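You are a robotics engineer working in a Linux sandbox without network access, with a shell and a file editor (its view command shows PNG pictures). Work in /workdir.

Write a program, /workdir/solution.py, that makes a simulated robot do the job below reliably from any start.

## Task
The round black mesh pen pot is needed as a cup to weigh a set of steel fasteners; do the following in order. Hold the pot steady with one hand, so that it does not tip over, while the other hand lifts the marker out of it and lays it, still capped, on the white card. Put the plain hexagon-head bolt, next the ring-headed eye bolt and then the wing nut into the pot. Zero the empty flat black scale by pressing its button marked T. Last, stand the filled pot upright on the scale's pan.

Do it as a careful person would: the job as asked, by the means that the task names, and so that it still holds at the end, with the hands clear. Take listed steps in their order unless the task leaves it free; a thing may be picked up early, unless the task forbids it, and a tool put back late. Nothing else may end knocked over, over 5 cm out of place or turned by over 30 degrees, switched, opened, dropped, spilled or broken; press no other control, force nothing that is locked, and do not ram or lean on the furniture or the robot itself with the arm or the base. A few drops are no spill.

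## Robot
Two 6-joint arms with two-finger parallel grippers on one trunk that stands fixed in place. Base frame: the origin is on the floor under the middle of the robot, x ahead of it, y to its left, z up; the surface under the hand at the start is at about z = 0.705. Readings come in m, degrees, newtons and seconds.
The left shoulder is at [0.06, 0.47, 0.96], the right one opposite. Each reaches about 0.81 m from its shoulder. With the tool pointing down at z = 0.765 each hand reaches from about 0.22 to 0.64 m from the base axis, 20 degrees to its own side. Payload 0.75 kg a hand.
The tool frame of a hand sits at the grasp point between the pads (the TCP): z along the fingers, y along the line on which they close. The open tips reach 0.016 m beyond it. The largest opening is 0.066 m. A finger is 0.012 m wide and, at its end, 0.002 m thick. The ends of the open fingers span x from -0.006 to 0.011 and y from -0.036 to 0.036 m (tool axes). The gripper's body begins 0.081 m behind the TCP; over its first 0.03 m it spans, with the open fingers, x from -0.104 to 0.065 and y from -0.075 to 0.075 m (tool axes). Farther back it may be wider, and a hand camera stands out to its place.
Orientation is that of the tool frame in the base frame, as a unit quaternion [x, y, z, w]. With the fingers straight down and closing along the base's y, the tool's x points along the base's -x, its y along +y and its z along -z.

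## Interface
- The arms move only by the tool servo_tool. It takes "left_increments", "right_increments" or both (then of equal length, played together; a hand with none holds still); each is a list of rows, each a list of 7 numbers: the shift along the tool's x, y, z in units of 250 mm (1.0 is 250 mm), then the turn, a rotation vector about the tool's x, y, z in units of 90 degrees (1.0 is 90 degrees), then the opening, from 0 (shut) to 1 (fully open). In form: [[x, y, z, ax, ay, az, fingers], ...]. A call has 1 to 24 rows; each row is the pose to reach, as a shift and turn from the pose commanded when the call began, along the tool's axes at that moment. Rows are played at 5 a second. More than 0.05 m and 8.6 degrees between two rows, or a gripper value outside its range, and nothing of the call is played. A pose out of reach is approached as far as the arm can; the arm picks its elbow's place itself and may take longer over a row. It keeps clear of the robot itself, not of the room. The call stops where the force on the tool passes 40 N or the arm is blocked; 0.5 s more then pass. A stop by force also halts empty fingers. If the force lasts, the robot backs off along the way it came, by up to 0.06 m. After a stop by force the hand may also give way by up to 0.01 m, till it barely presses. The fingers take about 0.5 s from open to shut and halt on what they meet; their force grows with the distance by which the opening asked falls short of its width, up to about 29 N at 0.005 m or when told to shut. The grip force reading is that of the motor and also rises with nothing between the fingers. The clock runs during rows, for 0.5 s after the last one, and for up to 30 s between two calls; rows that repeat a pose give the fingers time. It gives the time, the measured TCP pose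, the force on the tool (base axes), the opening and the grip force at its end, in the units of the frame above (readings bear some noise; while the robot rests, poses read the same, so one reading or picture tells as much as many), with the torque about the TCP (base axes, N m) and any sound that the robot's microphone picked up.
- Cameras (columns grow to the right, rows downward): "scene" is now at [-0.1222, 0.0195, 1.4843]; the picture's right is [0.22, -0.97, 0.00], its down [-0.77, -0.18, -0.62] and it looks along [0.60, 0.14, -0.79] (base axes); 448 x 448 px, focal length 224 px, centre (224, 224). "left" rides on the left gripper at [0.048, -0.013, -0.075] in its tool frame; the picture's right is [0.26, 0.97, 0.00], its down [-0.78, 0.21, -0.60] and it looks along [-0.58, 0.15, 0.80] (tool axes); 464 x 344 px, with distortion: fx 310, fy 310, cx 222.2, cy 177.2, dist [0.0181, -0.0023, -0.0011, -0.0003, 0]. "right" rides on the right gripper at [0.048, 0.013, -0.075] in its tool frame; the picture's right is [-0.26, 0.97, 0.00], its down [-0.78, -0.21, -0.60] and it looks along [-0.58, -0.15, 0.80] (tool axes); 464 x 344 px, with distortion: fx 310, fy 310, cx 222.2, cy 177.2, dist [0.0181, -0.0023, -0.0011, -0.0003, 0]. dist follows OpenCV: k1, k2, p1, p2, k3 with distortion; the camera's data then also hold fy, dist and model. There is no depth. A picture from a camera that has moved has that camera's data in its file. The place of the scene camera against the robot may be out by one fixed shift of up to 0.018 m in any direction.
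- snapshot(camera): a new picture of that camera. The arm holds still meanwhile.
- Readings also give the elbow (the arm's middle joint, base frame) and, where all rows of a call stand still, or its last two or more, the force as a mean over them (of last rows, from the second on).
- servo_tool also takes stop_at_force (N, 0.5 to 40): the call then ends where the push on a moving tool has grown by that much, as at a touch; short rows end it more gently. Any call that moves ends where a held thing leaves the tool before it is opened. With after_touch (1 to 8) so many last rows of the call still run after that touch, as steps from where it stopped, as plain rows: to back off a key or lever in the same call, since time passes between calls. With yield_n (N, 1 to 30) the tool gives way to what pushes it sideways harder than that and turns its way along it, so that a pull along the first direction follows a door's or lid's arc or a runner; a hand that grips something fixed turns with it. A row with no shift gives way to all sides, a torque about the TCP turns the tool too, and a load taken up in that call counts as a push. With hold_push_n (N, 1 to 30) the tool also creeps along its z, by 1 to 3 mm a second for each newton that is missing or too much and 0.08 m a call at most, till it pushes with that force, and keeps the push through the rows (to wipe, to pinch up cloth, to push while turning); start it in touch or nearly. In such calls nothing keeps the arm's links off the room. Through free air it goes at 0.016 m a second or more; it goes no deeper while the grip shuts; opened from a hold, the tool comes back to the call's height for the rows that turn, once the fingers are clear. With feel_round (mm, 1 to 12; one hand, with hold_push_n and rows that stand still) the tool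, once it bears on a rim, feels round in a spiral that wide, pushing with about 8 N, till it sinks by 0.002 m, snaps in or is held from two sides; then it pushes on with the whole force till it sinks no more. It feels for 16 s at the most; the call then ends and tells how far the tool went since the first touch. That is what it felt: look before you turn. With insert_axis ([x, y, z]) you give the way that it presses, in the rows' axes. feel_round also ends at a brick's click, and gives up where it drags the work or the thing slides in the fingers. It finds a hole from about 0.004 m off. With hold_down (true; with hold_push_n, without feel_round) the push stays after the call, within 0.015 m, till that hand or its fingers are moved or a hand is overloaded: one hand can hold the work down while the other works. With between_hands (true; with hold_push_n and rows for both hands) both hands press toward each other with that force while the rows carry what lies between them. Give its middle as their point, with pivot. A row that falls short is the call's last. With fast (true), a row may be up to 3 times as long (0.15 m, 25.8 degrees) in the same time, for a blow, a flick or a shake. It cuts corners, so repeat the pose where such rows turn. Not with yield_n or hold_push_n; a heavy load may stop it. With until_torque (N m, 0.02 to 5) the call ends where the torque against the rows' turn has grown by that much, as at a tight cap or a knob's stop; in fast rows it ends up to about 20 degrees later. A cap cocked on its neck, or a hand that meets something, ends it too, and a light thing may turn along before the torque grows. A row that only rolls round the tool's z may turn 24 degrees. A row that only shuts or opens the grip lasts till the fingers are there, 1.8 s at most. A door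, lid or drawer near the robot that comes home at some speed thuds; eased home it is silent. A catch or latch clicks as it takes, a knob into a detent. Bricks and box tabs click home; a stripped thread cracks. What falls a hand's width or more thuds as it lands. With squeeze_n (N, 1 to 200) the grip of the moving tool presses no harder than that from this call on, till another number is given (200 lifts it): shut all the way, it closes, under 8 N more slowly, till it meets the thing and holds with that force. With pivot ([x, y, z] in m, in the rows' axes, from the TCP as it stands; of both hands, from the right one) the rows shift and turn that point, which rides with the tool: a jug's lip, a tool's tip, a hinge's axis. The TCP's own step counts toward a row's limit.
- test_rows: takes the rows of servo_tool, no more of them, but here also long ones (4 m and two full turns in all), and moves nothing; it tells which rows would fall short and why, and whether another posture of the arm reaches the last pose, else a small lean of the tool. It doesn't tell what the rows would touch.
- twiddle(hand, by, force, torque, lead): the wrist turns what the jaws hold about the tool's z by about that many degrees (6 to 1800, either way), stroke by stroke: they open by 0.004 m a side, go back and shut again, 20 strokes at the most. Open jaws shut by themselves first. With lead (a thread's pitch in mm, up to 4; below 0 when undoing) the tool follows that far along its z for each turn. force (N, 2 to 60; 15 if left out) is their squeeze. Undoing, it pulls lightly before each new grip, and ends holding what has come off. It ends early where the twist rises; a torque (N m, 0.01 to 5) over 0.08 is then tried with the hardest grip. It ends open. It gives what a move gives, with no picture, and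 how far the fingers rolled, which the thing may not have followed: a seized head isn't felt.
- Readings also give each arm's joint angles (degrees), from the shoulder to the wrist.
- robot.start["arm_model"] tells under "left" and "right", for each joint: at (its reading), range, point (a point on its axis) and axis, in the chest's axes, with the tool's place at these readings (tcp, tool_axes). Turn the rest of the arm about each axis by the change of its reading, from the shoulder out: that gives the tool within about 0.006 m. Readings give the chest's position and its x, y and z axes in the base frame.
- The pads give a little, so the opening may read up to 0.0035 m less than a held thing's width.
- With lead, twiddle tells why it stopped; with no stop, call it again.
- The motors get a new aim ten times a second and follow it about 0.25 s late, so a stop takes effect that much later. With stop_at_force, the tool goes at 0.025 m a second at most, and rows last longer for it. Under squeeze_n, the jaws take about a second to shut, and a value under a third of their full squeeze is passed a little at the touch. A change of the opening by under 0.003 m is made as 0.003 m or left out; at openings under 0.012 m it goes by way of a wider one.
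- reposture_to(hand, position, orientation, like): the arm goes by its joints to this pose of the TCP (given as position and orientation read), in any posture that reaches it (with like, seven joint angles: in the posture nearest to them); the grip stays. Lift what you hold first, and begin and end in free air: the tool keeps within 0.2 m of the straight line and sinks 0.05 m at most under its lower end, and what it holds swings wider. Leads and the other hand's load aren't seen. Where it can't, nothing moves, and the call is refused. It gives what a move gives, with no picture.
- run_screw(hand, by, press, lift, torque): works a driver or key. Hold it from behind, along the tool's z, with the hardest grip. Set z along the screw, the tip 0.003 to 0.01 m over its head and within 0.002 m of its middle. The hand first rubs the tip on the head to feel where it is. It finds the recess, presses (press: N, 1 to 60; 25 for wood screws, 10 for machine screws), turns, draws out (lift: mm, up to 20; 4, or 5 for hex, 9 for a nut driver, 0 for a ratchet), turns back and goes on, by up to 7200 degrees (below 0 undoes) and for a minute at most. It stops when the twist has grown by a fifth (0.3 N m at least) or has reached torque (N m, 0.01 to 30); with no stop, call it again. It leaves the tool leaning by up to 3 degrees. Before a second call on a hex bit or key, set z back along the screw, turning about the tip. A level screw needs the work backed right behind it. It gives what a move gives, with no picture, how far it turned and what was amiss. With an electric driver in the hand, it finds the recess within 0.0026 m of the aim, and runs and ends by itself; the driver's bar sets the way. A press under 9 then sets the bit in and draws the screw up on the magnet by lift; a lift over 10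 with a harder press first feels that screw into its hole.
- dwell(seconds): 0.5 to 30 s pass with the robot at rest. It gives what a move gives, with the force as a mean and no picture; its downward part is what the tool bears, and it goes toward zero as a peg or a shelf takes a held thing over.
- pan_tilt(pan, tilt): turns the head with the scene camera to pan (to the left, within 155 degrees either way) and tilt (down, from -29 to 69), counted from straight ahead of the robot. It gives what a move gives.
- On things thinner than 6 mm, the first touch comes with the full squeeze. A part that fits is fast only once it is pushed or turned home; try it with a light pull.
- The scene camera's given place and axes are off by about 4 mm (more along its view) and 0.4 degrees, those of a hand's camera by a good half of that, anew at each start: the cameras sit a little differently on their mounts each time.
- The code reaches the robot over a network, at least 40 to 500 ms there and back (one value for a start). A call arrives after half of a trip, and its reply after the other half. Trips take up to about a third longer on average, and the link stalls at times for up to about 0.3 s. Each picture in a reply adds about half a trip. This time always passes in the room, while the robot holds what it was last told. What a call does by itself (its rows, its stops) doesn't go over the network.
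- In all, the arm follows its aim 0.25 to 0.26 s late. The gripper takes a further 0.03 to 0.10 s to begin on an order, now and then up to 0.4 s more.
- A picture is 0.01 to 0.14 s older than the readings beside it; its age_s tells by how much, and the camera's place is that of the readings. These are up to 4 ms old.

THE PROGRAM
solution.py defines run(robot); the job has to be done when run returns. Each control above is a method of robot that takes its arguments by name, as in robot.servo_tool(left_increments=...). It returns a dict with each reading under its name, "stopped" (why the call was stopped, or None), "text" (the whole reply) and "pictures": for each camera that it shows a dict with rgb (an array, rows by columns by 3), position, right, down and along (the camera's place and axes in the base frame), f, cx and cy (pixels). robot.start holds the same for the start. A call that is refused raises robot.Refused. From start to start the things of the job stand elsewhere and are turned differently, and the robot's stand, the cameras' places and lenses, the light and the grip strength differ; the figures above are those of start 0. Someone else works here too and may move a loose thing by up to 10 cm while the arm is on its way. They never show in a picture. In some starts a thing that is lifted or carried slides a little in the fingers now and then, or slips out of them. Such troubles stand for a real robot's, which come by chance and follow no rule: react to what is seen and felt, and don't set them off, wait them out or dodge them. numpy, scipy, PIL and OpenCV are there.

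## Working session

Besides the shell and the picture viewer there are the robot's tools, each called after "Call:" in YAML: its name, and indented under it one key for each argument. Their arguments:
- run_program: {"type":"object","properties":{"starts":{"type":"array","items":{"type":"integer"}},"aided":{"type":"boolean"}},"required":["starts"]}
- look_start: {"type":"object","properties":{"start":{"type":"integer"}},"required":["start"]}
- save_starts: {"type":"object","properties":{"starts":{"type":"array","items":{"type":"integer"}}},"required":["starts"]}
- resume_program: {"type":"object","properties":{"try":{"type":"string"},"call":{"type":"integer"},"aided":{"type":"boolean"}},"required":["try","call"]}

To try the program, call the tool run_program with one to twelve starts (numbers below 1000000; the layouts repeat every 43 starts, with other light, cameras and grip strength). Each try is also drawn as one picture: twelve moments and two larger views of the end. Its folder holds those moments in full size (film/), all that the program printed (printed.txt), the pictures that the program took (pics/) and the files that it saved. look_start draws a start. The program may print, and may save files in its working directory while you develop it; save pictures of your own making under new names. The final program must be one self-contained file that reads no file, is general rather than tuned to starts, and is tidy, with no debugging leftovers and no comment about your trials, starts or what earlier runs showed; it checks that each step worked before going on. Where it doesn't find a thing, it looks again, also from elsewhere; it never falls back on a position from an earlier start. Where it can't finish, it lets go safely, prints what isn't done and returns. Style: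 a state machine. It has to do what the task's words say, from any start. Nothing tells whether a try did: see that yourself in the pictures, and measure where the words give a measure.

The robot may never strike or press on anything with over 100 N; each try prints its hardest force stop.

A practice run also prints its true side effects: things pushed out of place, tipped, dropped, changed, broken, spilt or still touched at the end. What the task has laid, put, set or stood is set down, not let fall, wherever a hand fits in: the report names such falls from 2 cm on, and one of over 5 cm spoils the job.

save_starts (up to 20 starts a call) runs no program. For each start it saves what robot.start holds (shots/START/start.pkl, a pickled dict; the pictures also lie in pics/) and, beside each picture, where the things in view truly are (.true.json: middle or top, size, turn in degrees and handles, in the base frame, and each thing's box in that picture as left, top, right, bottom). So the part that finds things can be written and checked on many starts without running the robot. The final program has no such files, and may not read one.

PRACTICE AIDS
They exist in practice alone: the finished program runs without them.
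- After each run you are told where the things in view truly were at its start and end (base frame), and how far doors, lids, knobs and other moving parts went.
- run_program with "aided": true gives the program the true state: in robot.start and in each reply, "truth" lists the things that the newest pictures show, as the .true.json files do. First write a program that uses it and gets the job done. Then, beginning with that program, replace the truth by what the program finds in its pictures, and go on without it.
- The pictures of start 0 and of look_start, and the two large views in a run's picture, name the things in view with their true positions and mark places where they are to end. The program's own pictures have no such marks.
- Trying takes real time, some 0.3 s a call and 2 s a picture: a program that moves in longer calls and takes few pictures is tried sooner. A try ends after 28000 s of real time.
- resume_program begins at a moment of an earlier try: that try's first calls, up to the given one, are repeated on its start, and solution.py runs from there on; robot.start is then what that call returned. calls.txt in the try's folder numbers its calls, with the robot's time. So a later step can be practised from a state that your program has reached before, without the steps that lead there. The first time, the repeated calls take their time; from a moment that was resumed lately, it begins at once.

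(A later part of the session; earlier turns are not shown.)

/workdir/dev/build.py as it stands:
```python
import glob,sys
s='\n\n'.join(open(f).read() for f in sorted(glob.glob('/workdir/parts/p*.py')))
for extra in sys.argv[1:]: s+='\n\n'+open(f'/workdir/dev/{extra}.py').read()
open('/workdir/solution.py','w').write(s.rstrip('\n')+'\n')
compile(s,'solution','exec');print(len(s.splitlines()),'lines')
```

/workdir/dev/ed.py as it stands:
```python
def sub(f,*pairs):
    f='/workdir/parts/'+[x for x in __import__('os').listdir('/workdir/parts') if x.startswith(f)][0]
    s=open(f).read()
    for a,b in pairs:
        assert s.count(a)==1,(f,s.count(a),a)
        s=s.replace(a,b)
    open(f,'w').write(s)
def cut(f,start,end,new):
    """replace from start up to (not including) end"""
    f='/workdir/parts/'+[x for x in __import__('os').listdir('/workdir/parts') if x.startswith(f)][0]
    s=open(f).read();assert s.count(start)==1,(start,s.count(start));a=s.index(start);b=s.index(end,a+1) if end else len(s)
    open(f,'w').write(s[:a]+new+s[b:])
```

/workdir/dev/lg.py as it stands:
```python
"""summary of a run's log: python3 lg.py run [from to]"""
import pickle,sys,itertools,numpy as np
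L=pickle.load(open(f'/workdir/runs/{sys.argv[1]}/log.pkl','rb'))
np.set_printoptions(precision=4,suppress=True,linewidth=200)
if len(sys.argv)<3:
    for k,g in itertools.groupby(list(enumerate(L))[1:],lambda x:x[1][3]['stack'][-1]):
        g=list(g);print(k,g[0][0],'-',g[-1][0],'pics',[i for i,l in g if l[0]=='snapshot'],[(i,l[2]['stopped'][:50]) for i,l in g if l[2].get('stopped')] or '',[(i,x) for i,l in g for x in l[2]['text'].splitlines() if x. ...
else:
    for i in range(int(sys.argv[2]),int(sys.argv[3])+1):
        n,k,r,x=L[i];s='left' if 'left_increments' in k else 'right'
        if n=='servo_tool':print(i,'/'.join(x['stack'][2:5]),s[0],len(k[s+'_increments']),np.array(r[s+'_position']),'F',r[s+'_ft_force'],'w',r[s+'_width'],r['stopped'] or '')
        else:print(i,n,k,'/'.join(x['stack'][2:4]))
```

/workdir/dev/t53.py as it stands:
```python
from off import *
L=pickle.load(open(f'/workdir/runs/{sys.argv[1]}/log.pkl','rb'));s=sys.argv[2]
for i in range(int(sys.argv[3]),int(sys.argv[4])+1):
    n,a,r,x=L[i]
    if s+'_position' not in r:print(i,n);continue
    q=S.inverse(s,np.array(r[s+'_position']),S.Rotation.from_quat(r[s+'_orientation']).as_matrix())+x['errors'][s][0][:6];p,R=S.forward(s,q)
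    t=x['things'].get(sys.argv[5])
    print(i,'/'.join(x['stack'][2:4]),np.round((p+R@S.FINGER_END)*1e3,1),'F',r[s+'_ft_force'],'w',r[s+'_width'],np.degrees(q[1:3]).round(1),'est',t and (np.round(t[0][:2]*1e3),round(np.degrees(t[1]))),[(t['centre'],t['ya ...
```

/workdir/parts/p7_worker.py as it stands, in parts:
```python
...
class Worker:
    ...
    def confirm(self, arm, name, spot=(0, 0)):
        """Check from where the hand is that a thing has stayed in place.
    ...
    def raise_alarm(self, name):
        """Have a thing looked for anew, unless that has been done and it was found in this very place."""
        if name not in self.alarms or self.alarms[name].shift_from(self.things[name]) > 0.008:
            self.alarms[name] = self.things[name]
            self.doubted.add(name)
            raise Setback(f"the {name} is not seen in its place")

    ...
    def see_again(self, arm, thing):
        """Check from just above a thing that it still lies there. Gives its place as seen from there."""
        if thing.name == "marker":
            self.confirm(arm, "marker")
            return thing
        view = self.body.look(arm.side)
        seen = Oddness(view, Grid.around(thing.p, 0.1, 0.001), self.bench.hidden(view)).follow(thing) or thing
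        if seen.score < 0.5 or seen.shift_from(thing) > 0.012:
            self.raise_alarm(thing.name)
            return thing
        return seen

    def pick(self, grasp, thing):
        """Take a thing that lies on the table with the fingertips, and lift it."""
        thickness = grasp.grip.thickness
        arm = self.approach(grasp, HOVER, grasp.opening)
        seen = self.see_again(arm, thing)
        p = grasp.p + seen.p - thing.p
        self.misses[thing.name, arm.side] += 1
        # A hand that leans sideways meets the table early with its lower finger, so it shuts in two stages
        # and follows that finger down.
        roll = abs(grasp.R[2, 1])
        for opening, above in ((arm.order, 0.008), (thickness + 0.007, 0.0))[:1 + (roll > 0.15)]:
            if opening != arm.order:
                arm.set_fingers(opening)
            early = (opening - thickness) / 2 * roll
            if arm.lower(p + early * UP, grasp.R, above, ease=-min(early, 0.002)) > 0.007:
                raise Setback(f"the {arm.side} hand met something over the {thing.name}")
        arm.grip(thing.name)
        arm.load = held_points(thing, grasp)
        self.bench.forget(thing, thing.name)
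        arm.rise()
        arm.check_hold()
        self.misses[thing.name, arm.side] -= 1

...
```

View /workdir/dev/s.png

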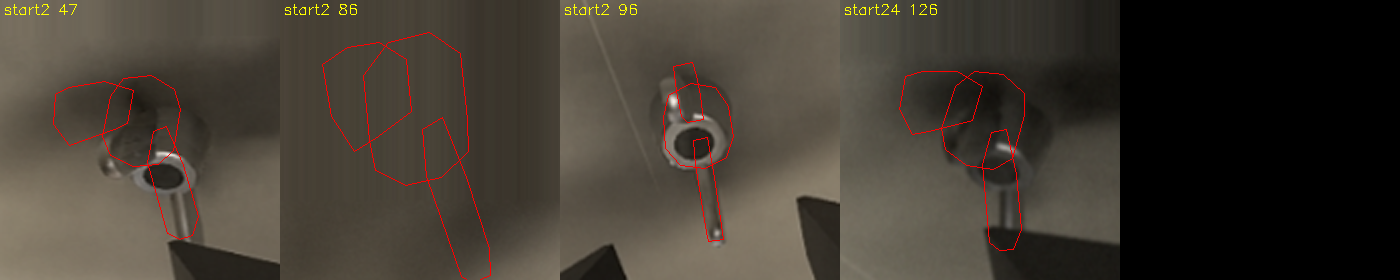

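```bash
cd /workdir/dev; python3 - <<'E'
from ed import *
sub('p7',('''            self.raise_alarm(thing.name)
            return thing
        return seen
''','''            self.raise_alarm(thing.name)
            return thing.p
        # Seen aslant, the tall wing nut merges with its shadow, so the earlier sighting counts as much.
        return (seen.p + thing.p) / 2 if thing.form == "wing nut" else seen.p
'''),('''            self.confirm(arm, "marker")
            return thing
''','''            self.confirm(arm, "marker")
            return thing.p
'''),('''        seen = self.see_again(arm, thing)
        p = grasp.p + seen.p - thing.p
''','''        p = grasp.p + self.see_again(arm, thing) - thing.p
'''))
E
cd ..; python3 dev/build.py; python3 dev/lint.py; python3 dev/build.py harness
```

```text
2391 lines
2417 lines
```

Call:
run_program:
  starts: [337,338,339,340,341,342,343,346,352,354,369,373]

```text
start 337: the program ran to its end; ended at 534 s after 226 calls; force stops 0; side effects: none; picture: runs/030_start337/film.png
truly, at the start (base frame, m): pen pot middle [0.495, 0.071, 0.754], turned -45.0 degrees; marker middle [0.487, 0.063, 0.768], turned -135.0 degrees; test card middle [0.291, -0.056, 0.706], turned 40.0 degrees; bolt middle [0.441, -0.193, 0.714], turned 89.0 degrees; eye bolt middle [0.596, -0.139, 0.709], turned 91.0 degrees; wing nut middle [0.552, 0.164, 0.715], turned -177.0 degrees; parts scale pan top [0.324, 0.225, 0.723], turned -45.0 degrees; marker cap middle [0.473, 0.049, 0.816], turned -135.0 degrees; parts scale middle [0.311, 0.212, 0.714], turned -45.0 degrees
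truly, at the end (base frame, m): pen pot middle [0.318, 0.227, 0.772], turned -50.0 degrees; marker middle [0.286, -0.054, 0.718], turned -171.0 degrees; test card middle [0.291, -0.056, 0.706], turned 40.0 degrees; bolt middle [0.334, 0.235, 0.755], turned 42.0 degrees; eye bolt middle [0.319, 0.229, 0.755], turned 163.0 degrees; wing nut middle [0.299, 0.218, 0.738], turned -96.0 degrees; parts scale tare button middle [0.289, 0.112, 0.724], slid to -0.0 (shut 0.0, open 0.002); parts scale pan top [0.324, 0.225, 0.723], turned -45.0 degrees; laptop space key middle [0.355, 0.561, 0.738], slid to -0.0 (shut 0.0, open 0.002); laptop middle [0.386, 0.553, 0.725], turned -42.0 degrees; laptop enter key middle [0.483, 0.496, 0.738], slid to -0.0 (shut 0.0, open 0.002); laptop lid middle [0.533, 0.671, 0.872], turned to 110.2 degrees (shut 0.0, open 110.0); parts scale middle [0.311, 0.212, 0.714], turned -45.0 degrees
truly, parts that move: laptop space key slides from 0 (shut) to 2 (open) mm: -0 at the start, -0 to -0 on the way, -0 at the end; laptop enter key slides from 0 (shut) to 2 (open) mm: -0 at the start, -0 to -0 on the way, -0 at the end; laptop lid turns from 0 (shut) to 110 (open) degrees: 110.2 at the start, 110.2 to 110.2 on the way, 110.2 at the end; parts scale tare button slides from 0 (shut) to 2 (open) mm: -0 at the start, -0 to 2 on the way, -0 at the end; scanner power key slides from 0 (shut) to 2 (open) mm: -0 at the start, -0 to -0 on the way, -0 at the end; scanner scan key slides from 0 (shut) to 2 (open) mm: -0 at the start, -0 to -0 on the way, -0 at the end; battery latch turns from 0 (shut) to 90 (open) degrees: 0 at the start, 0 to 0 on the way, 0 at the end; laptop power key slides from 0 (shut) to 2 (open) mm: -0 at the start, -0 to -0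 on the way, -0 at the end
The job is done.
calls 227 pics 44 cpu 65 moves 0

start 338: the program ran to its end; ended at 581 s after 226 calls; force stops 0; side effects: none; picture: runs/030_start338/film.png
truly, at the start (base frame, m): pen pot middle [0.4, 0.05, 0.754], turned -90.0 degrees; marker middle [0.389, 0.05, 0.768], turned -180.0 degrees; test card middle [0.276, 0.058, 0.706], turned -123.0 degrees; bolt middle [0.23, -0.09, 0.714], turned -5.0 degrees; eye bolt middle [0.338, -0.148, 0.709], turned -72.0 degrees; wing nut middle [0.456, 0.131, 0.715], turned 48.0 degrees; parts scale pan top [0.388, 0.28, 0.723], turned -90.0 degrees; marker cap middle [0.369, 0.05, 0.816], turned -180.0 degrees; parts scale middle [0.37, 0.28, 0.714], turned -90.0 degrees; scanner power key middle [0.448, -0.211, 0.775], slid to -0.0 (shut 0.0, open 0.002); scanner scan key middle [0.488, -0.211, 0.775], slid to -0.0 (shut 0.0, open 0.002)
truly, at the end (base frame, m): pen pot middle [0.386, 0.279, 0.772], turned -94.0 degrees; marker middle [0.273, 0.054, 0.716], turned -34.0 degrees; test card middle [0.272, 0.06, 0.706], turned -124.0 degrees; parts scale tare button middle [0.284, 0.225, 0.724], slid to -0.0 (shut 0.0, open 0.002); parts scale pan top [0.388, 0.28, 0.723], turned -90.0 degrees; parts scale middle [0.37, 0.28, 0.714], turned -90.0 degrees; scanner power key middle [0.448, -0.211, 0.775], slid to -0.0 (shut 0.0, open 0.002); scanner scan key middle [0.488, -0.211, 0.775], slid to -0.0 (shut 0.0, open 0.002); lens shutter middle [0.557, -0.376, 0.742], slid to 0.0 (shut 0.0, open 0.034); red scanner panel middle [0.57, -0.251, 0.755], turned -90.0 degrees
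truly, parts that move: scanner power key slides from 0 (shut) to 2 (open) mm: -0 at the start, -0 to -0 on the way, -0 at the end; scanner scan key slides from 0 (shut) to 2 (open) mm: -0 at the start, -0 to -0 on the way, -0 at the end; parts scale tare button slides from 0 (shut) to 2 (open) mm: -0 at the start, -0 to 2 on the way, -0 at the end; laptop space key slides from 0 (shut) to 2 (open) mm: -0 at the start, -0 to -0 on the way, -0 at the end; laptop lid turns from 0 (shut) to 110 (open) degrees: 110.2 at the start, 110.2 to 110.2 on the way, 110.2 at the end; battery latch turns from 0 (shut) to 90 (open) degrees: 0 at the start, 0 to 0 on the way, 0 at the end; laptop enter key slides from 0 (shut) to 2 (open) mm: -0 at the start, -0 to -0 on the way, -0 at the end; laptop power key slides from 0 (shut) to 2 (open) mm: -0 at the start, -0 to -0 on the way, -0 at the end
PICK_FASTENER: the bolt is not seen in its place
The job is done.
calls 227 pics 48 cpu 75 moves 0

start 339: the program ran to its end; ended at 765 s after 312 calls; force stops 1, the hardest at 40 N; side effects: none; picture: runs/030_start339/film.png
truly, at the start (base frame, m): pen pot middle [0.45, 0.0, 0.754], turned -90.0 degrees; marker middle [0.439, 0.0, 0.768], turned -180.0 degrees; test card middle [0.287, 0.035, 0.706], turned 152.0 degrees; bolt middle [0.349, -0.179, 0.714], turned 74.0 degrees; eye bolt middle [0.443, -0.132, 0.709], turned -18.0 degrees; parts scale pan top [0.438, 0.23, 0.723], turned -90.0 degrees; marker cap middle [0.419, 0.0, 0.816], turned -180.0 degrees; parts scale middle [0.42, 0.23, 0.714], turned -90.0 degrees; scanner power key middle [0.498, -0.261, 0.775], slid to -0.0 (shut 0.0, open 0.002); scanner scan key middle [0.538, -0.261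, 0.775], slid to -0.0 (shut 0.0, open 0.002)
truly, at the end (base frame, m): pen pot middle [0.438, 0.231, 0.772], turned -88.0 degrees; marker middle [0.282, 0.041, 0.716], turned 36.0 degrees; test card middle [0.282, 0.035, 0.706], turned 153.0 degrees; eye bolt middle [0.437, 0.231, 0.753], turned -27.0 degrees; parts scale pan top [0.438, 0.23, 0.723], turned -90.0 degrees; scanner power key middle [0.498, -0.261, 0.775], slid to -0.0 (shut 0.0, open 0.002); scanner scan key middle [0.538, -0.261, 0.775], slid to -0.0 (shut 0.0, open 0.002); parts scale middle [0.42, 0.23, 0.714], turned -90.0 degrees; lens shutter middle [0.607, -0.426, 0.742], slid to 0.0 (shut 0.0, open 0.034)
truly, parts that move: scanner power key slides from 0 (shut) to 2 (open) mm: -0 at the start, -0 to -0 on the way, -0 at the end; scanner scan key slides from 0 (shut) to 2 (open) mm: -0 at the start, -0 to -0 on the way, -0 at the end; laptop space key slides from 0 (shut) to 2 (open) mm: -0 at the start, -0 to -0 on the way, -0 at the end; parts scale tare button slides from 0 (shut) to 2 (open) mm: -0 at the start, -0 to 2 on the way, -0 at the end; battery latch turns from 0 (shut) to 90 (open) degrees: 0 at the start, 0 to 0 on the way, 0 at the end; laptop enter key slides from 0 (shut) to 2 (open) mm: -0 at the start, -0 to -0 on the way, -0 at the end; laptop lid turns from 0 (shut) to 110 (open) degrees: 110.2 at the start, 110.2 to 110.2 on the way, 110.2 at the end; laptop power key slides from 0 (shut) to 2 (open) mm: -0 at the start, -0 to -0 on the way, -0 at the end
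PICK_FASTENER: the right arm has stopped: stopped in row 6 (right hand): the held thing left the tool; the commanded pose is now the measured one
PICK_FASTENER: the left arm has stopped: stopped in row 4 (left hand): the force on the tool passed its limit at 40 N (the readings are from after the stop); the commanded pose is now the measured one
PICK_FASTENER: the right arm has stopped: stopped in row 7 (right hand): the held thing left the tool; the commanded pose is now the measured one
INSERT_FASTENER: the pot is not seen in its place
WEIGH_POT: the left arm has stopped: stopped in row 8 (left hand): the held thing left the tool; the commanded pose is now the measured one
The job is done.
calls 313 pics 60 cpu 93 moves 0

start 340: the program ran to its end; ended at 531 s after 227 calls; force stops 0; side effects: none; picture: runs/030_start340/film.png
truly, at the start (base frame, m): pen pot middle [0.45, 0.05, 0.754], turned -90.0 degrees; marker middle [0.439, 0.05, 0.768], turned -180.0 degrees; test card middle [0.246, 0.032, 0.706], turned -91.0 degrees; eye bolt middle [0.411, -0.059, 0.709], turned -123.0 degrees; wing nut middle [0.565, 0.116, 0.715], turned -68.0 degrees; parts scale pan top [0.438, 0.28, 0.723], turned -90.0 degrees; marker cap middle [0.419, 0.05, 0.816], turned -180.0 degrees; scanner power key middle [0.498, -0.211, 0.775], slid to -0.0 (shut 0.0, open 0.002); parts scale middle [0.42, 0.28, 0.714], turned -90.0 degrees; scanner scan key middle [0.538, -0.211, 0.775], slid to -0.0 (shut 0.0, open 0.002); red scanner panel middle [0.62, -0.251, 0.755], turned -90.0 degrees; battery latch middle [0.705, -0.206, 0.811], turned to 0.0 degrees (shut 0.0, open 90.0)
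truly, at the end (base frame, m): pen pot middle [0.437, 0.278, 0.772], turned -82.0 degrees; marker middle [0.246, 0.044, 0.716], turned 15.0 degrees; test card middle [0.249, 0.037, 0.706], turned -90.0 degrees; parts scale tare button middle [0.334, 0.225, 0.724], slid to -0.0 (shut 0.0, open 0.002); parts scale middle [0.42, 0.28, 0.714], turned -90.0 degrees; scanner power key middle [0.498, -0.211, 0.775], slid to -0.0 (shut 0.0, open 0.002); scanner scan key middle [0.538, -0.211, 0.775], slid to -0.0 (shut 0.0, open 0.002); lens shutter middle [0.607, -0.376, 0.742], slid to 0.0 (shut 0.0, open 0.034)
truly, parts that move: scanner power key slides from 0 (shut) to 2 (open) mm: -0 at the start, -0 to -0 on the way, -0 at the end; scanner scan key slides from 0 (shut) to 2 (open) mm: -0 at the start, -0 to -0 on the way, -0 at the end; battery latch turns from 0 (shut) to 90 (open) degrees: 0 at the start, 0 to 0 on the way, 0 at the end; parts scale tare button slides from 0 (shut) to 2 (open) mm: -0 at the start, -0 to 2 on the way, -0 at the end; laptop space key slides from 0 (shut) to 2 (open) mm: -0 at the start, -0 to -0 on the way, -0 at the end; laptop power key slides from 0 (shut) to 2 (open) mm: -0 at the start, -0 to -0 on the way, -0 at the end; laptop lid turns from 0 (shut) to 110 (open) degrees: 110.2 at the start, 110.2 to 110.2 on the way, 110.2 at the end; laptop enter key slides from 0 (shut) to 2 (open) mm: -0 at the start, -0 to -0 on the way, -0 at the end
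The job is done.
calls 228 pics 45 cpu 63 moves 0

start 341: the program ran to its end; ended at 606 s after 252 calls; force stops 0; side effects: none; picture: runs/030_start341/film.png
truly, at the start (base frame, m): pen pot middle [0.495, 0.071, 0.754], turned -45.0 degrees; marker middle [0.487, 0.063, 0.768], turned -135.0 degrees; test card middle [0.375, -0.05, 0.706], turned 111.0 degrees; bolt middle [0.54, -0.136, 0.714], turned 60.0 degrees; eye bolt middle [0.589, -0.18, 0.709], turned -167.0 degrees; wing nut middle [0.644, 0.182, 0.715], turned -68.0 degrees; parts scale pan top [0.324, 0.225, 0.723], turned -45.0 degrees; marker cap middle [0.473, 0.049, 0.816], turned -135.0 degrees; parts scale middle [0.311, 0.212, 0.714], turned -45.0 degrees; laptop enter key middle [0.482, 0.497, 0.738], slid to -0.0 (shut 0.0, open 0.002)
truly, at the end (base frame, m): pen pot middle [0.32, 0.226, 0.772], turned -38.0 degrees; marker middle [0.4, -0.133, 0.716], turned 17.0 degrees; test card middle [0.395, -0.141, 0.706], turned 110.0 degrees; bolt middle [0.323, 0.219, 0.733], turned -5.0 degrees; eye bolt middle [0.328, 0.228, 0.755], turned 97.0 degrees; wing nut middle [0.312, 0.204, 0.738], turned 127.0 degrees; parts scale pan top [0.324, 0.225, 0.723], turned -45.0 degrees; laptop space key middle [0.355, 0.561, 0.738], slid to -0.0 (shut 0.0, open 0.002); laptop middle [0.385, 0.553, 0.725], turned -42.0 degrees; laptop lid middle [0.533, 0.671, 0.872], turned to 110.2 degrees (shut 0.0, open 110.0); parts scale middle [0.311, 0.212, 0.714], turned -45.0 degrees; marker cap middle [0.414, -0.183, 0.716], turned 17.0 degrees
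truly, parts that move: laptop enter key slides from 0 (shut) to 2 (open) mm: -0 at the start, -0 to -0 on the way, -0 at the end; laptop space key slides from 0 (shut) to 2 (open) mm: -0 at the start, -0 to -0 on the way, -0 at the end; laptop lid turns from 0 (shut) to 110 (open) degrees: 110.2 at the start, 110.2 to 110.2 on the way, 110.2 at the end; parts scale tare button slides from 0 (shut) to 2 (open) mm: -0 at the start, -0 to 2 on the way, -0 at the end; scanner power key slides from 0 (shut) to 2 (open) mm: -0 at the start, -0 to -0 on the way, -0 at the end; scanner scan key slides from 0 (shut) to 2 (open) mm: -0 at the start, -0 to -0 on the way, -0 at the end; battery latch turns from 0 (shut) to 90 (open) degrees: 0 at the start, 0 to 0 on the way, 0 at the end; laptop escape key slides from 0 (shut) to 2 (open) mm: -0 at the start, -0 to -0 on the way, -0 at the end
LAY_MARKER: the card is not seen in its place
The job is done.
calls 253 pics 49 cpu 60 moves 0

start 342: the program ran to its end; ended at 542 s after 263 calls; force stops 0; side effects: none; picture: runs/030_start342/film.png
truly, at the start (base frame, m): pen pot middle [0.45, 0.05, 0.754], turned -90.0 degrees; marker middle [0.439, 0.05, 0.768], turned -180.0 degrees; test card middle [0.315, 0.084, 0.706], turned 173.0 degrees; bolt middle [0.261, -0.032, 0.714], turned -40.0 degrees; eye bolt middle [0.378, -0.057, 0.709], turned -60.0 degrees; wing nut middle [0.555, 0.153, 0.715], turned 126.0 degrees; parts scale tare button middle [0.334, 0.225, 0.724], slid to -0.0 (shut 0.0, open 0.002); parts scale pan top [0.438, 0.28, 0.723], turned -90.0 degrees; marker cap middle [0.419, 0.05, 0.816], turned -180.0 degrees; parts scale middle [0.42, 0.28, 0.714], turned -90.0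 degrees; scanner power key middle [0.498, -0.211, 0.775], slid to -0.0 (shut 0.0, open 0.002); scanner scan key middle [0.538, -0.211, 0.775], slid to -0.0 (shut 0.0, open 0.002)
truly, at the end (base frame, m): pen pot middle [0.436, 0.279, 0.772], turned -102.0 degrees; marker middle [0.321, 0.088, 0.716], turned -52.0 degrees; test card middle [0.315, 0.084, 0.706], turned 173.0 degrees; parts scale tare button middle [0.334, 0.225, 0.724], slid to -0.0 (shut 0.0, open 0.002); parts scale middle [0.42, 0.28, 0.714], turned -90.0 degrees; scanner power key middle [0.498, -0.211, 0.775], slid to -0.0 (shut 0.0, open 0.002); scanner scan key middle [0.538, -0.211, 0.775], slid to -0.0 (shut 0.0, open 0.002); lens shutter middle [0.607, -0.376, 0.742], slid to 0.0 (shut 0.0, open 0.034)
truly, parts that move: parts scale tare button slides from 0 (shut) to 2 (open) mm: -0 at the start, -0 to 2 on the way, -0 at the end; scanner power key slides from 0 (shut) to 2 (open) mm: -0 at the start, -0 to -0 on the way, -0 at the end; scanner scan key slides from 0 (shut) to 2 (open) mm: -0 at the start, -0 to -0 on the way, -0 at the end; battery latch turns from 0 (shut) to 90 (open) degrees: 0 at the start, 0 to 0 on the way, 0 at the end; laptop space key slides from 0 (shut) to 2 (open) mm: -0 at the start, -0 to -0 on the way, -0 at the end; laptop enter key slides from 0 (shut) to 2 (open) mm: -0 at the start, -0 to -0 on the way, -0 at the end; laptop lid turns from 0 (shut) to 110 (open) degrees: 110.2 at the start, 110.2 to 110.2 on the way, 110.2 at the end; lens shutter slides from 0 (shut) to 34 (open) mm: 0 at the start, 0 to 0 on the way, 0 at the end
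PICK_FASTENER: the right arm has stopped: stopped in row 6 (right hand): the held thing left the tool; the commanded pose is now the measured one
The job is done.
calls 264 pics 49 cpu 74 moves 0

start 343: the program ran to its end; ended at 598 s after 235 calls; force stops 0; side effects: none; picture: runs/030_start343/film.png
truly, at the start (base frame, m): pen pot middle [0.495, 0.071, 0.754], turned -45.0 degrees; marker middle [0.487, 0.063, 0.768], turned -135.0 degrees; test card middle [0.407, -0.031, 0.706], turned 31.0 degrees; bolt middle [0.611, -0.178, 0.714], turned -58.0 degrees; eye bolt middle [0.489, -0.148, 0.709], turned -178.0 degrees; wing nut middle [0.624, 0.206, 0.715], turned 32.0 degrees; parts scale pan top [0.324, 0.225, 0.723], turned -45.0 degrees; marker cap middle [0.473, 0.049, 0.816], turned -135.0 degrees; parts scale middle [0.311, 0.212, 0.714], turned -45.0 degrees
truly, at the end (base frame, m): pen pot middle [0.324, 0.224, 0.772], turned -38.0 degrees; marker middle [0.409, -0.02, 0.716], turned 121.0 degrees; test card middle [0.406, -0.025, 0.706], turned 31.0 degrees; bolt middle [0.32, 0.23, 0.736], turned 98.0 degrees; eye bolt middle [0.324, 0.226, 0.753], turned 175.0 degrees; wing nut middle [0.333, 0.203, 0.733], turned -129.0 degrees; parts scale tare button middle [0.289, 0.112, 0.724], slid to -0.0 (shut 0.0, open 0.002); parts scale pan top [0.324, 0.225, 0.723], turned -45.0 degrees; laptop space key middle [0.355, 0.561, 0.738], slid to -0.0 (shut 0.0, open 0.002); laptop middle [0.386, 0.553, 0.725], turned -42.0 degrees; laptop enter key middle [0.483, 0.496, 0.738], slid to -0.0 (shut 0.0, open 0.002); laptop lid middle [0.533, 0.671, 0.872], turned to 110.2 degrees (shut 0.0, open 110.0); parts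 scale middle [0.311, 0.212, 0.714], turned -45.0 degrees
truly, parts that move: laptop space key slides from 0 (shut) to 2 (open) mm: -0 at the start, -0 to -0 on the way, -0 at the end; laptop enter key slides from 0 (shut) to 2 (open) mm: -0 at the start, -0 to -0 on the way, -0 at the end; laptop lid turns from 0 (shut) to 110 (open) degrees: 110.2 at the start, 110.2 to 110.2 on the way, 110.2 at the end; parts scale tare button slides from 0 (shut) to 2 (open) mm: -0 at the start, -0 to 2 on the way, -0 at the end; scanner power key slides from 0 (shut) to 2 (open) mm: -0 at the start, -0 to -0 on the way, -0 at the end; scanner scan key slides from 0 (shut) to 2 (open) mm: -0 at the start, -0 to -0 on the way, -0 at the end; battery latch turns from 0 (shut) to 90 (open) degrees: 0 at the start, 0 to 0 on the way, 0 at the end; laptop power key slides from 0 (shut) to 2 (open) mm: -0 at the start, -0 to -0 on the way, -0 at the end
The job is done.
calls 236 pics 44 cpu 58 moves 0

start 346: the program ran to its end; ended at 527 s after 225 calls; force stops 0; side effects: none; picture: runs/030_start346/film.png
truly, at the start (base frame, m): pen pot middle [0.5, -0.1, 0.754], turned -90.0 degrees; marker middle [0.489, -0.1, 0.768], turned -180.0 degrees; test card middle [0.276, -0.151, 0.706], turned 128.0 degrees; eye bolt middle [0.536, -0.202, 0.709], turned -21.0 degrees; parts scale tare button middle [0.384, 0.075, 0.724], slid to -0.0 (shut 0.0, open 0.002); parts scale pan top [0.488, 0.13, 0.723], turned -90.0 degrees; scanner power key middle [0.548, -0.361, 0.775], slid to -0.0 (shut 0.0, open 0.002); scanner scan key middle [0.588, -0.361, 0.775], slid to -0.0 (shut 0.0, open 0.002); parts scale middle [0.47, 0.13, 0.714], turned -90.0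 degrees; red scanner panel middle [0.67, -0.401, 0.755], turned -90.0 degrees; battery latch middle [0.755, -0.356, 0.811], turned to 0.0 degrees (shut 0.0, open 90.0); lens shutter middle [0.657, -0.526, 0.742], slid to 0.0 (shut 0.0, open 0.034); battery pack middle [0.775, -0.356, 0.789], turned -90.0 degrees
truly, at the end (base frame, m): pen pot middle [0.489, 0.112, 0.772], turned -140.0 degrees; marker middle [0.273, -0.159, 0.716], turned 8.0 degrees; test card middle [0.275, -0.15, 0.706], turned 128.0 degrees; bolt middle [0.482, 0.124, 0.732], turned 36.0 degrees; eye bolt middle [0.497, 0.124, 0.768], turned -21.0 degrees; wing nut middle [0.468, 0.128, 0.738], turned 68.0 degrees; parts scale tare button middle [0.384, 0.075, 0.724], slid to -0.0 (shut 0.0, open 0.002); parts scale pan top [0.488, 0.13, 0.723], turned -90.0 degrees; scanner power key middle [0.548, -0.361, 0.775], slid to -0.0 (shut 0.0, open 0.002); scanner scan key middle [0.588, -0.361, 0.775], slid to -0.0 (shut 0.0, open 0.002)
truly, parts that move: parts scale tare button slides from 0 (shut) to 2 (open) mm: -0 at the start, -0 to 2 on the way, -0 at the end; scanner power key slides from 0 (shut) to 2 (open) mm: -0 at the start, -0 to -0 on the way, -0 at the end; scanner scan key slides from 0 (shut) to 2 (open) mm: -0 at the start, -0 to -0 on the way, -0 at the end; battery latch turns from 0 (shut) to 90 (open) degrees: 0 at the start, 0 to 0 on the way, 0 at the end; lens shutter slides from 0 (shut) to 34 (open) mm: 0 at the start, 0 to 0 on the way, 0 at the end; laptop enter key slides from 0 (shut) to 2 (open) mm: -0 at the start, -0 to -0 on the way, -0 at the end; laptop space key slides from 0 (shut) to 2 (open) mm: -0 at the start, -0 to -0 on the way, -0 at the end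; laptop lid turns from 0 (shut) to 110 (open) degrees: 110.2 at the start, 110.2 to 110.2 on the way, 110.2 at the end
The job is done.
calls 226 pics 46 cpu 64 moves 0

start 352: the program ran to its end; ended at 548 s after 246 calls; force stops 0; side effects: none; picture: runs/030_start352/film.png
truly, at the start (base frame, m): pen pot middle [0.45, 0.05, 0.754], turned -90.0 degrees; marker middle [0.439, 0.05, 0.768], turned -180.0 degrees; test card middle [0.243, 0.065, 0.706], turned 103.0 degrees; bolt middle [0.336, 0.069, 0.714], turned -63.0 degrees; eye bolt middle [0.37, -0.173, 0.709], turned -70.0 degrees; wing nut middle [0.686, 0.193, 0.715], turned 10.0 degrees; parts scale pan top [0.438, 0.28, 0.723], turned -90.0 degrees; marker cap middle [0.419, 0.05, 0.816], turned -180.0 degrees; parts scale middle [0.42, 0.28, 0.714], turned -90.0 degrees; scanner scan key middle [0.538, -0.211, 0.775], slid to -0.0 (shut 0.0, open 0.002); battery latch middle [0.705, -0.206, 0.811], turned to 0.0 degrees (shut 0.0, open 90.0); red scanner panel middle [0.62, -0.251, 0.755], turned -90.0 degrees
truly, at the end (base frame, m): pen pot middle [0.437, 0.279, 0.772], turned -92.0 degrees; marker middle [0.243, 0.074, 0.716], turned 14.0 degrees; test card middle [0.246, 0.067, 0.706], turned 103.0 degrees; parts scale tare button middle [0.334, 0.225, 0.724], slid to -0.0 (shut 0.0, open 0.002); parts scale pan top [0.438, 0.28, 0.723], turned -90.0 degrees; parts scale middle [0.42, 0.28, 0.714], turned -90.0 degrees; scanner power key middle [0.498, -0.211, 0.775], slid to -0.0 (shut 0.0, open 0.002); scanner scan key middle [0.538, -0.211, 0.775], slid to -0.0 (shut 0.0, open 0.002); lens shutter middle [0.607, -0.376, 0.742], slid to 0.0 (shut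 0.0, open 0.034)
truly, parts that move: scanner scan key slides from 0 (shut) to 2 (open) mm: -0 at the start, -0 to -0 on the way, -0 at the end; battery latch turns from 0 (shut) to 90 (open) degrees: 0 at the start, 0 to 0 on the way, 0 at the end; parts scale tare button slides from 0 (shut) to 2 (open) mm: -0 at the start, -0 to 2 on the way, -0 at the end; laptop space key slides from 0 (shut) to 2 (open) mm: -0 at the start, -0 to -0 on the way, -0 at the end; laptop enter key slides from 0 (shut) to 2 (open) mm: -0 at the start, -0 to -0 on the way, -0 at the end; laptop lid turns from 0 (shut) to 110 (open) degrees: 110.2 at the start, 110.2 to 110.2 on the way, 110.2 at the end; scanner power key slides from 0 (shut) to 2 (open) mm: -0 at the start, -0 to -0 on the way, -0 at the end; laptop power key slides from 0 (shut) to 2 (open) mm: -0 at the start, -0 to -0 on the way, -0 at the end
PICK_FASTENER: the bolt is not seen in its place
INSERT_FASTENER: the pot is not seen in its place
The job is done.
calls 247 pics 55 cpu 84 moves 0

start 354: the program ran to its end; ended at 566 s after 236 calls; force stops 0; side effects: none; picture: runs/030_start354/film.png
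truly, at the start (base frame, m): pen pot middle [0.495, 0.071, 0.754], turned -45.0 degrees; marker middle [0.487, 0.063, 0.768], turned -135.0 degrees; test card middle [0.337, -0.015, 0.706], turned -133.0 degrees; bolt middle [0.376, -0.138, 0.714], turned 137.0 degrees; eye bolt middle [0.561, -0.157, 0.709], turned -67.0 degrees; wing nut middle [0.667, 0.157, 0.715], turned 78.0 degrees; parts scale tare button middle [0.289, 0.113, 0.724], slid to -0.0 (shut 0.0, open 0.002); parts scale pan top [0.324, 0.225, 0.723], turned -45.0 degrees; marker cap middle [0.473, 0.049, 0.816], turned -135.0 degrees; parts scale middle [0.311, 0.212, 0.714], turned -45.0 degrees
truly, at the end (base frame, m): pen pot middle [0.493, 0.071, 0.754], turned -43.0 degrees; marker middle [0.348, -0.011, 0.716], turned 150.0 degrees; test card middle [0.346, -0.012, 0.706], turned -135.0 degrees; wing nut middle [0.704, 0.124, 0.715], turned 33.0 degrees; parts scale pan top [0.324, 0.225, 0.723], turned -45.0 degrees; laptop space key middle [0.355, 0.561, 0.738], slid to -0.0 (shut 0.0, open 0.002); laptop middle [0.385, 0.553, 0.725], turned -42.0 degrees; laptop lid middle [0.533, 0.671, 0.872], turned to 110.2 degrees (shut 0.0, open 110.0); parts scale middle [0.311, 0.212, 0.714], turned -45.0 degrees
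truly, parts that move: parts scale tare button slides from 0 (shut) to 2 (open) mm: -0 at the start, -0 to -0 on the way, -0 at the end; laptop space key slides from 0 (shut) to 2 (open) mm: -0 at the start, -0 to -0 on the way, -0 at the end; laptop lid turns from 0 (shut) to 110 (open) degrees: 110.2 at the start, 110.2 to 110.2 on the way, 110.2 at the end; scanner power key slides from 0 (shut) to 2 (open) mm: -0 at the start, -0 to -0 on the way, -0 at the end; scanner scan key slides from 0 (shut) to 2 (open) mm: -0 at the start, -0 to -0 on the way, -0 at the end; battery latch turns from 0 (shut) to 90 (open) degrees: 0 at the start, 0 to 0 on the way, 0 at the end; laptop enter key slides from 0 (shut) to 2 (open) mm: -0 at the start, -0 to -0 on the way, -0 at the end; laptop power key slides from 0 (shut) to 2 (open) mm: -0 at the start, -0 to -0 on the way, -0 at the end
CHECK_MARKER: the marker is not seen on the card
PICK_FASTENER: the left hand did not get hold of the wing nut
PICK_FASTENER: neither hand can bring the wing nut to the pot
PICK_FASTENER: neither hand can bring the wing nut to the pot
PICK_FASTENER: neither hand can bring the wing nut to the pot
PICK_FASTENER: neither hand can bring the wing nut to the pot
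PICK_FASTENER: neither hand can bring the wing nut to the pot
PICK_FASTENER: neither hand can bring the wing nut to the pot
PICK_FASTENER: neither hand can bring the wing nut to the pot
PICK_FASTENER: neither hand can bring the wing nut to the pot
Not done: the wing nut is not in the pot; the scale is not zeroed; the pot is not on the scale
calls 237 pics 57 cpu 87 moves 0

start 369: the program ran to its end; ended at 583 s after 243 calls; force stops 0; side effects: none; picture: runs/030_start369/film.png
truly, at the start (base frame, m): pen pot middle [0.45, 0.05, 0.754], turned -90.0 degrees; marker middle [0.439, 0.05, 0.768], turned -180.0 degrees; test card middle [0.223, 0.089, 0.706], turned -66.0 degrees; bolt middle [0.287, -0.049, 0.714], turned -125.0 degrees; eye bolt middle [0.401, -0.064, 0.709], turned 128.0 degrees; wing nut middle [0.688, 0.188, 0.715], turned -41.0 degrees; parts scale pan top [0.438, 0.28, 0.723], turned -90.0 degrees; marker cap middle [0.419, 0.05, 0.816], turned -180.0 degrees; parts scale middle [0.42, 0.28, 0.714], turned -90.0 degrees; scanner power key middle [0.498, -0.211, 0.775], slid to -0.0 (shut 0.0, open 0.002); scanner scan key middle [0.538, -0.211, 0.775], slid to -0.0 (shut 0.0, open 0.002); laptop enter key middle [0.742, 0.36, 0.738], slid to -0.0 (shut 0.0, open 0.002); battery latch middle [0.705, -0.206, 0.811], turned to 0.0 degrees (shut 0.0, open 90.0); red scanner panel middle [0.62, -0.251, 0.755], turned -90.0 degrees; laptop middle [0.714, 0.468, 0.725], turned -87.0 degrees; laptop space key middle [0.698, 0.495, 0.738], slid to -0.0 (shut 0.0, open 0.002)
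truly, at the end (base frame, m): pen pot middle [0.434, 0.281, 0.772], turned -93.0 degrees; marker middle [0.219, 0.094, 0.716], turned 39.0 degrees; test card middle [0.222, 0.087, 0.706], turned -66.0 degrees; parts scale middle [0.42, 0.28, 0.714], turned -90.0 degrees; scanner power key middle [0.498, -0.211, 0.775], slid to -0.0 (shut 0.0, open 0.002); lens shutter middle [0.607, -0.376, 0.742], slid to 0.0 (shut 0.0, open 0.034)
truly, parts that move: scanner power key slides from 0 (shut) to 2 (open) mm: -0 at the start, -0 to -0 on the way, -0 at the end; scanner scan key slides from 0 (shut) to 2 (open) mm: -0 at the start, -0 to -0 on the way, -0 at the end; laptop enter key slides from 0 (shut) to 2 (open) mm: -0 at the start, -0 to -0 on the way, -0 at the end; battery latch turns from 0 (shut) to 90 (open) degrees: 0 at the start, 0 to 0 on the way, 0 at the end; laptop space key slides from 0 (shut) to 2 (open) mm: -0 at the start, -0 to -0 on the way, -0 at the end; parts scale tare button slides from 0 (shut) to 2 (open) mm: -0 at the start, -0 to 2 on the way, -0 at the end; laptop lid turns from 0 (shut) to 110 (open) degrees: 110.2 at the start, 110.2 to 110.2 on the way, 110.2 at the end; laptop escape key slides from 0 (shut) to 2 (open) mm: -0 at the start, -0 to -0 on the way, -0 at the end
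INSERT_FASTENER: the right arm has stopped: stopped in row 13 (right hand): the held thing left the tool; the commanded pose is now the measured one
PICK_FASTENER: the wing nut is not seen in its place
The job is done.
calls 244 pics 54 cpu 93 moves 0

start 373: the program ran to its end; ended at 496 s after 218 calls; force stops 0; side effects: none; picture: runs/030_start373/film.png
truly, at the start (base frame, m): pen pot middle [0.5, 0.05, 0.754], turned -90.0 degrees; marker middle [0.489, 0.05, 0.768], turned -180.0 degrees; test card middle [0.299, -0.013, 0.706], turned -35.0 degrees; bolt middle [0.409, -0.201, 0.714], turned 1.0 degrees; eye bolt middle [0.433, -0.116, 0.709], turned -139.0 degrees; wing nut middle [0.674, 0.158, 0.715], turned 167.0 degrees; parts scale tare button middle [0.384, 0.225, 0.724], slid to -0.0 (shut 0.0, open 0.002); parts scale pan top [0.488, 0.28, 0.723], turned -90.0 degrees; marker cap middle [0.469, 0.05, 0.816], turned -180.0 degrees; parts scale middle [0.47, 0.28, 0.714], turned -90.0 degrees; scanner power key middle [0.548, -0.211, 0.775], slid to -0.0 (shut 0.0, open 0.002); scanner scan key middle [0.588, -0.211, 0.775], slid to -0.0 (shut 0.0, open 0.002)
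truly, at the end (base frame, m): pen pot middle [0.485, 0.278, 0.772], turned -86.0 degrees; marker middle [0.295, -0.005, 0.716], turned 55.0 degrees; test card middle [0.298, -0.014, 0.706], turned -35.0 degrees; bolt middle [0.485, 0.277, 0.736], turned -3.0 degrees; eye bolt middle [0.489, 0.274, 0.754], turned 46.0 degrees; wing nut middle [0.472, 0.29, 0.736], turned 176.0 degrees; parts scale tare button middle [0.384, 0.225, 0.724], slid to -0.0 (shut 0.0, open 0.002); parts scale pan top [0.488, 0.28, 0.723], turned -90.0 degrees; parts scale middle [0.47, 0.28, 0.714], turned -90.0 degrees
truly, parts that move: parts scale tare button slides from 0 (shut) to 2 (open) mm: -0 at the start, -0 to 2 on the way, -0 at the end; scanner power key slides from 0 (shut) to 2 (open) mm: -0 at the start, -0 to -0 on the way, -0 at the end; scanner scan key slides from 0 (shut) to 2 (open) mm: -0 at the start, -0 to -0 on the way, -0 at the end; laptop space key slides from 0 (shut) to 2 (open) mm: -0 at the start, -0 to -0 on the way, -0 at the end; laptop lid turns from 0 (shut) to 110 (open) degrees: 110.2 at the start, 110.2 to 110.2 on the way, 110.2 at the end
The job is done.
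calls 219 pics 44 cpu 56 moves 0
```

```bash
cd /workdir/dev; python3 lg.py 030_start354 | cut -c1-200; python3 t51.py 030; python3 lg.py 030_start339 | cut -c1-200 | grep -n "stopped"
```

```text
survey 1 - 42 pics [4, 6, 9, 12, 15, 18, 21, 24, 27, 30, 32, 35, 37, 40, 42]  
hold_pot 43 - 53 pics [48]  
take_marker 54 - 66 pics [55, 58, 61]  
lay_marker 67 - 83 pics [71]  
check_marker 84 - 85 pics [85]  
carefully 86 - 86 pics []  
find_marker 87 - 92 pics [88, 90, 92]  
pick_marker 93 - 104 pics [96, 97]  
lay_marker 105 - 117 pics [107]  
check_marker 118 - 119 pics [119]  
end_marker 120 - 123 pics []  
find_fastener 124 - 131 pics [125, 126, 128, 131]  
pick_fastener 132 - 143 pics [135]  
insert_fastener 144 - 157 pics [146, 155]  
check_fastener 158 - 160 pics [160]  
find_fastener 161 - 171 pics [162, 164, 166, 169, 171]  
pick_fastener 172 - 183 pics [176]  
insert_fastener 184 - 197 pics [187, 188, 194]  
check_fastener 198 - 200 pics [200]  
find_fastener 201 - 202 pics [202]  
pick_fastener 203 - 216 pics [206]  
carefully 217 - 217 pics []  
find_fastener 218 - 235 pics [219, 221, 223, 225, 227, 229, 231, 233, 235]  
leave 236 - 236 pics []  
12
030_start369 188 l d 0.630 pitch 33 roll  6 skew  45 | end along   2.5 side   0.3 low [0.7 4.1]  q2 59.6/59.5 moved [ 0.8 -0.6] w [13.2, 13.2] 
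030_start343 172 l d 0.632 pitch 22 roll 12 skew -10 | end along  -9.5 side   5.5 low [-0.5  2.3]  q2 59.8/60.0 moved [0.2 0.1] w [1.7, 1.7] 
030_start341 188 l d 0.654 pitch 22 roll 18 skew   0 | end along -10.5 side   4.0 low [-2.2  1.8]  q2 60.4/60.8 moved [0.3 0.6] w [2.1, 2.1] 
030_start354 215 l d 0.680 pitch 22 roll 24 skew  21 | end along  -6.9 side  11.5 low [-0.5  5. ]  q2 66.9/66.7 moved [-0.3 -2.5] w [0.0, 9.6] MISS
030_start346 159 r d 0.687 pitch 33 roll 12 skew -30 | end along   3.5 side   0.5 low [2.9 7.4]  q2 67.4/67.3 moved [ 1.8 -0.2] w [11.4, 11.4, 11.4] 
030_start352 191 l d 0.689 pitch 44 roll 24 skew  20 | end along  -6.5 side  -1.7 low [0.7 5.8]  q2 67.7/67.6 moved [1.2 1.4] w [1.8, 1.8] 
030_start373 157 l d 0.694 pitch 33 roll  6 skew  -0 | end along  -6.4 side   1.4 low [1.5 4.6]  q2 67.1/67.7 moved [ 0.3 -0.7] w [11.6, 11.6] 
8:pick_fastener 93 - 103 pics [95] [(103, 'stopped in row 6 (right hand): the held thing left')] 
11:pick_fastener 111 - 120 pics [117] [(120, 'stopped in row 4 (left hand): the force on the too')] 
18:pick_fastener 155 - 164 pics [157] [(164, 'stopped in row 7 (right hand): the held thing left')] 
31:weigh_pot 252 - 267 pics [253, 257] [(267, 'stopped in row 8 (left hand): the held thing left ')] 
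```

```bash
cd /workdir/dev; python3 t53.py 030_start354 left 203 217 "wing nut"; python3 pics.py 030_start354 3 1.0 202 206 219 85 88 96
```

```text
203 route/go [671.3 168.7 795. ] F [-27.6, 14.1, 3.1] w 0.026 [56.4 53.1] est (array([665., 160.]), 82) [] 
204 approach/pick [668.6 171.3 739. ] F [-20.8, 10.1, 7.0] w 0.026 [62.1 52.8] est (array([665., 160.]), 82) [] 
205 approach/pick [672.1 169.2 742.1] F [17.2, -7.2, -4.5] w 0.026 [62.  52.6] est (array([665., 160.]), 82) [] 
206 snapshot
207 lower/pick [666.7 171.2 714.8] F [-23.2, 11.0, 7.9] w 0.026 [64.9 51.9] est (array([665., 160.]), 82) [] 
208 lower/pick [670.4 170.6 717.6] F [-2.5, 1.1, -1.3] w 0.026 [64.9 51.5] est (array([665., 160.]), 82) [] 
209 lower/pick [669.7 170.5 712.6] F [-23.1, 10.2, 10.1] w 0.026 [65.5 51.3] est (array([665., 160.]), 82) [] 
210 lower/pick [671.4 169.6 712.6] F [-28.5, 13.1, 13.7] w 0.0264 [65.9 50.6] est (array([665., 160.]), 82) [] 
211 pick/pick_fastener [672.5 169.2 712.8] F [-22.5, 11.3, 9.4] w 0.026 [66.1 50.2] est (array([665., 160.]), 82) [] 
212 pick/pick_fastener [671.7 169.5 710. ] F [-11.9, 5.7, 7.0] w 0.01 [66.3 50.2] est (array([665., 160.]), 82) [] 
213 lower/pick [673.9 169.5 709.7] F [11.5, -4.6, 4.8] w 0.01 [66.5 50.3] est (array([665., 160.]), 82) [] 
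214 pick/pick_fastener [674.7 169.2 709.6] F [-30.6, 16.1, 12.5] w 0.0104 [66.7 49.8] est (array([665., 160.]), 82) [] 
215 grip/pick [674.1 169.3 707.1] F [-20.1, 9.6, 8.9] w 0.0 [67.  49.7] est (array([665., 160.]), 82) [] 
216 grip/pick [676.8 170.4 709.6] F [-21.0, 9.9, 8.0] w 0.0096 [66.9 49.5] est (array([665., 160.]), 82) [] 
217 rise/recover [669.  171.8 774.5] F [27.7, -12.5, -8.9] w 0.01 [58.3 52.9] est (array([665., 160.]), 82) [] 
```

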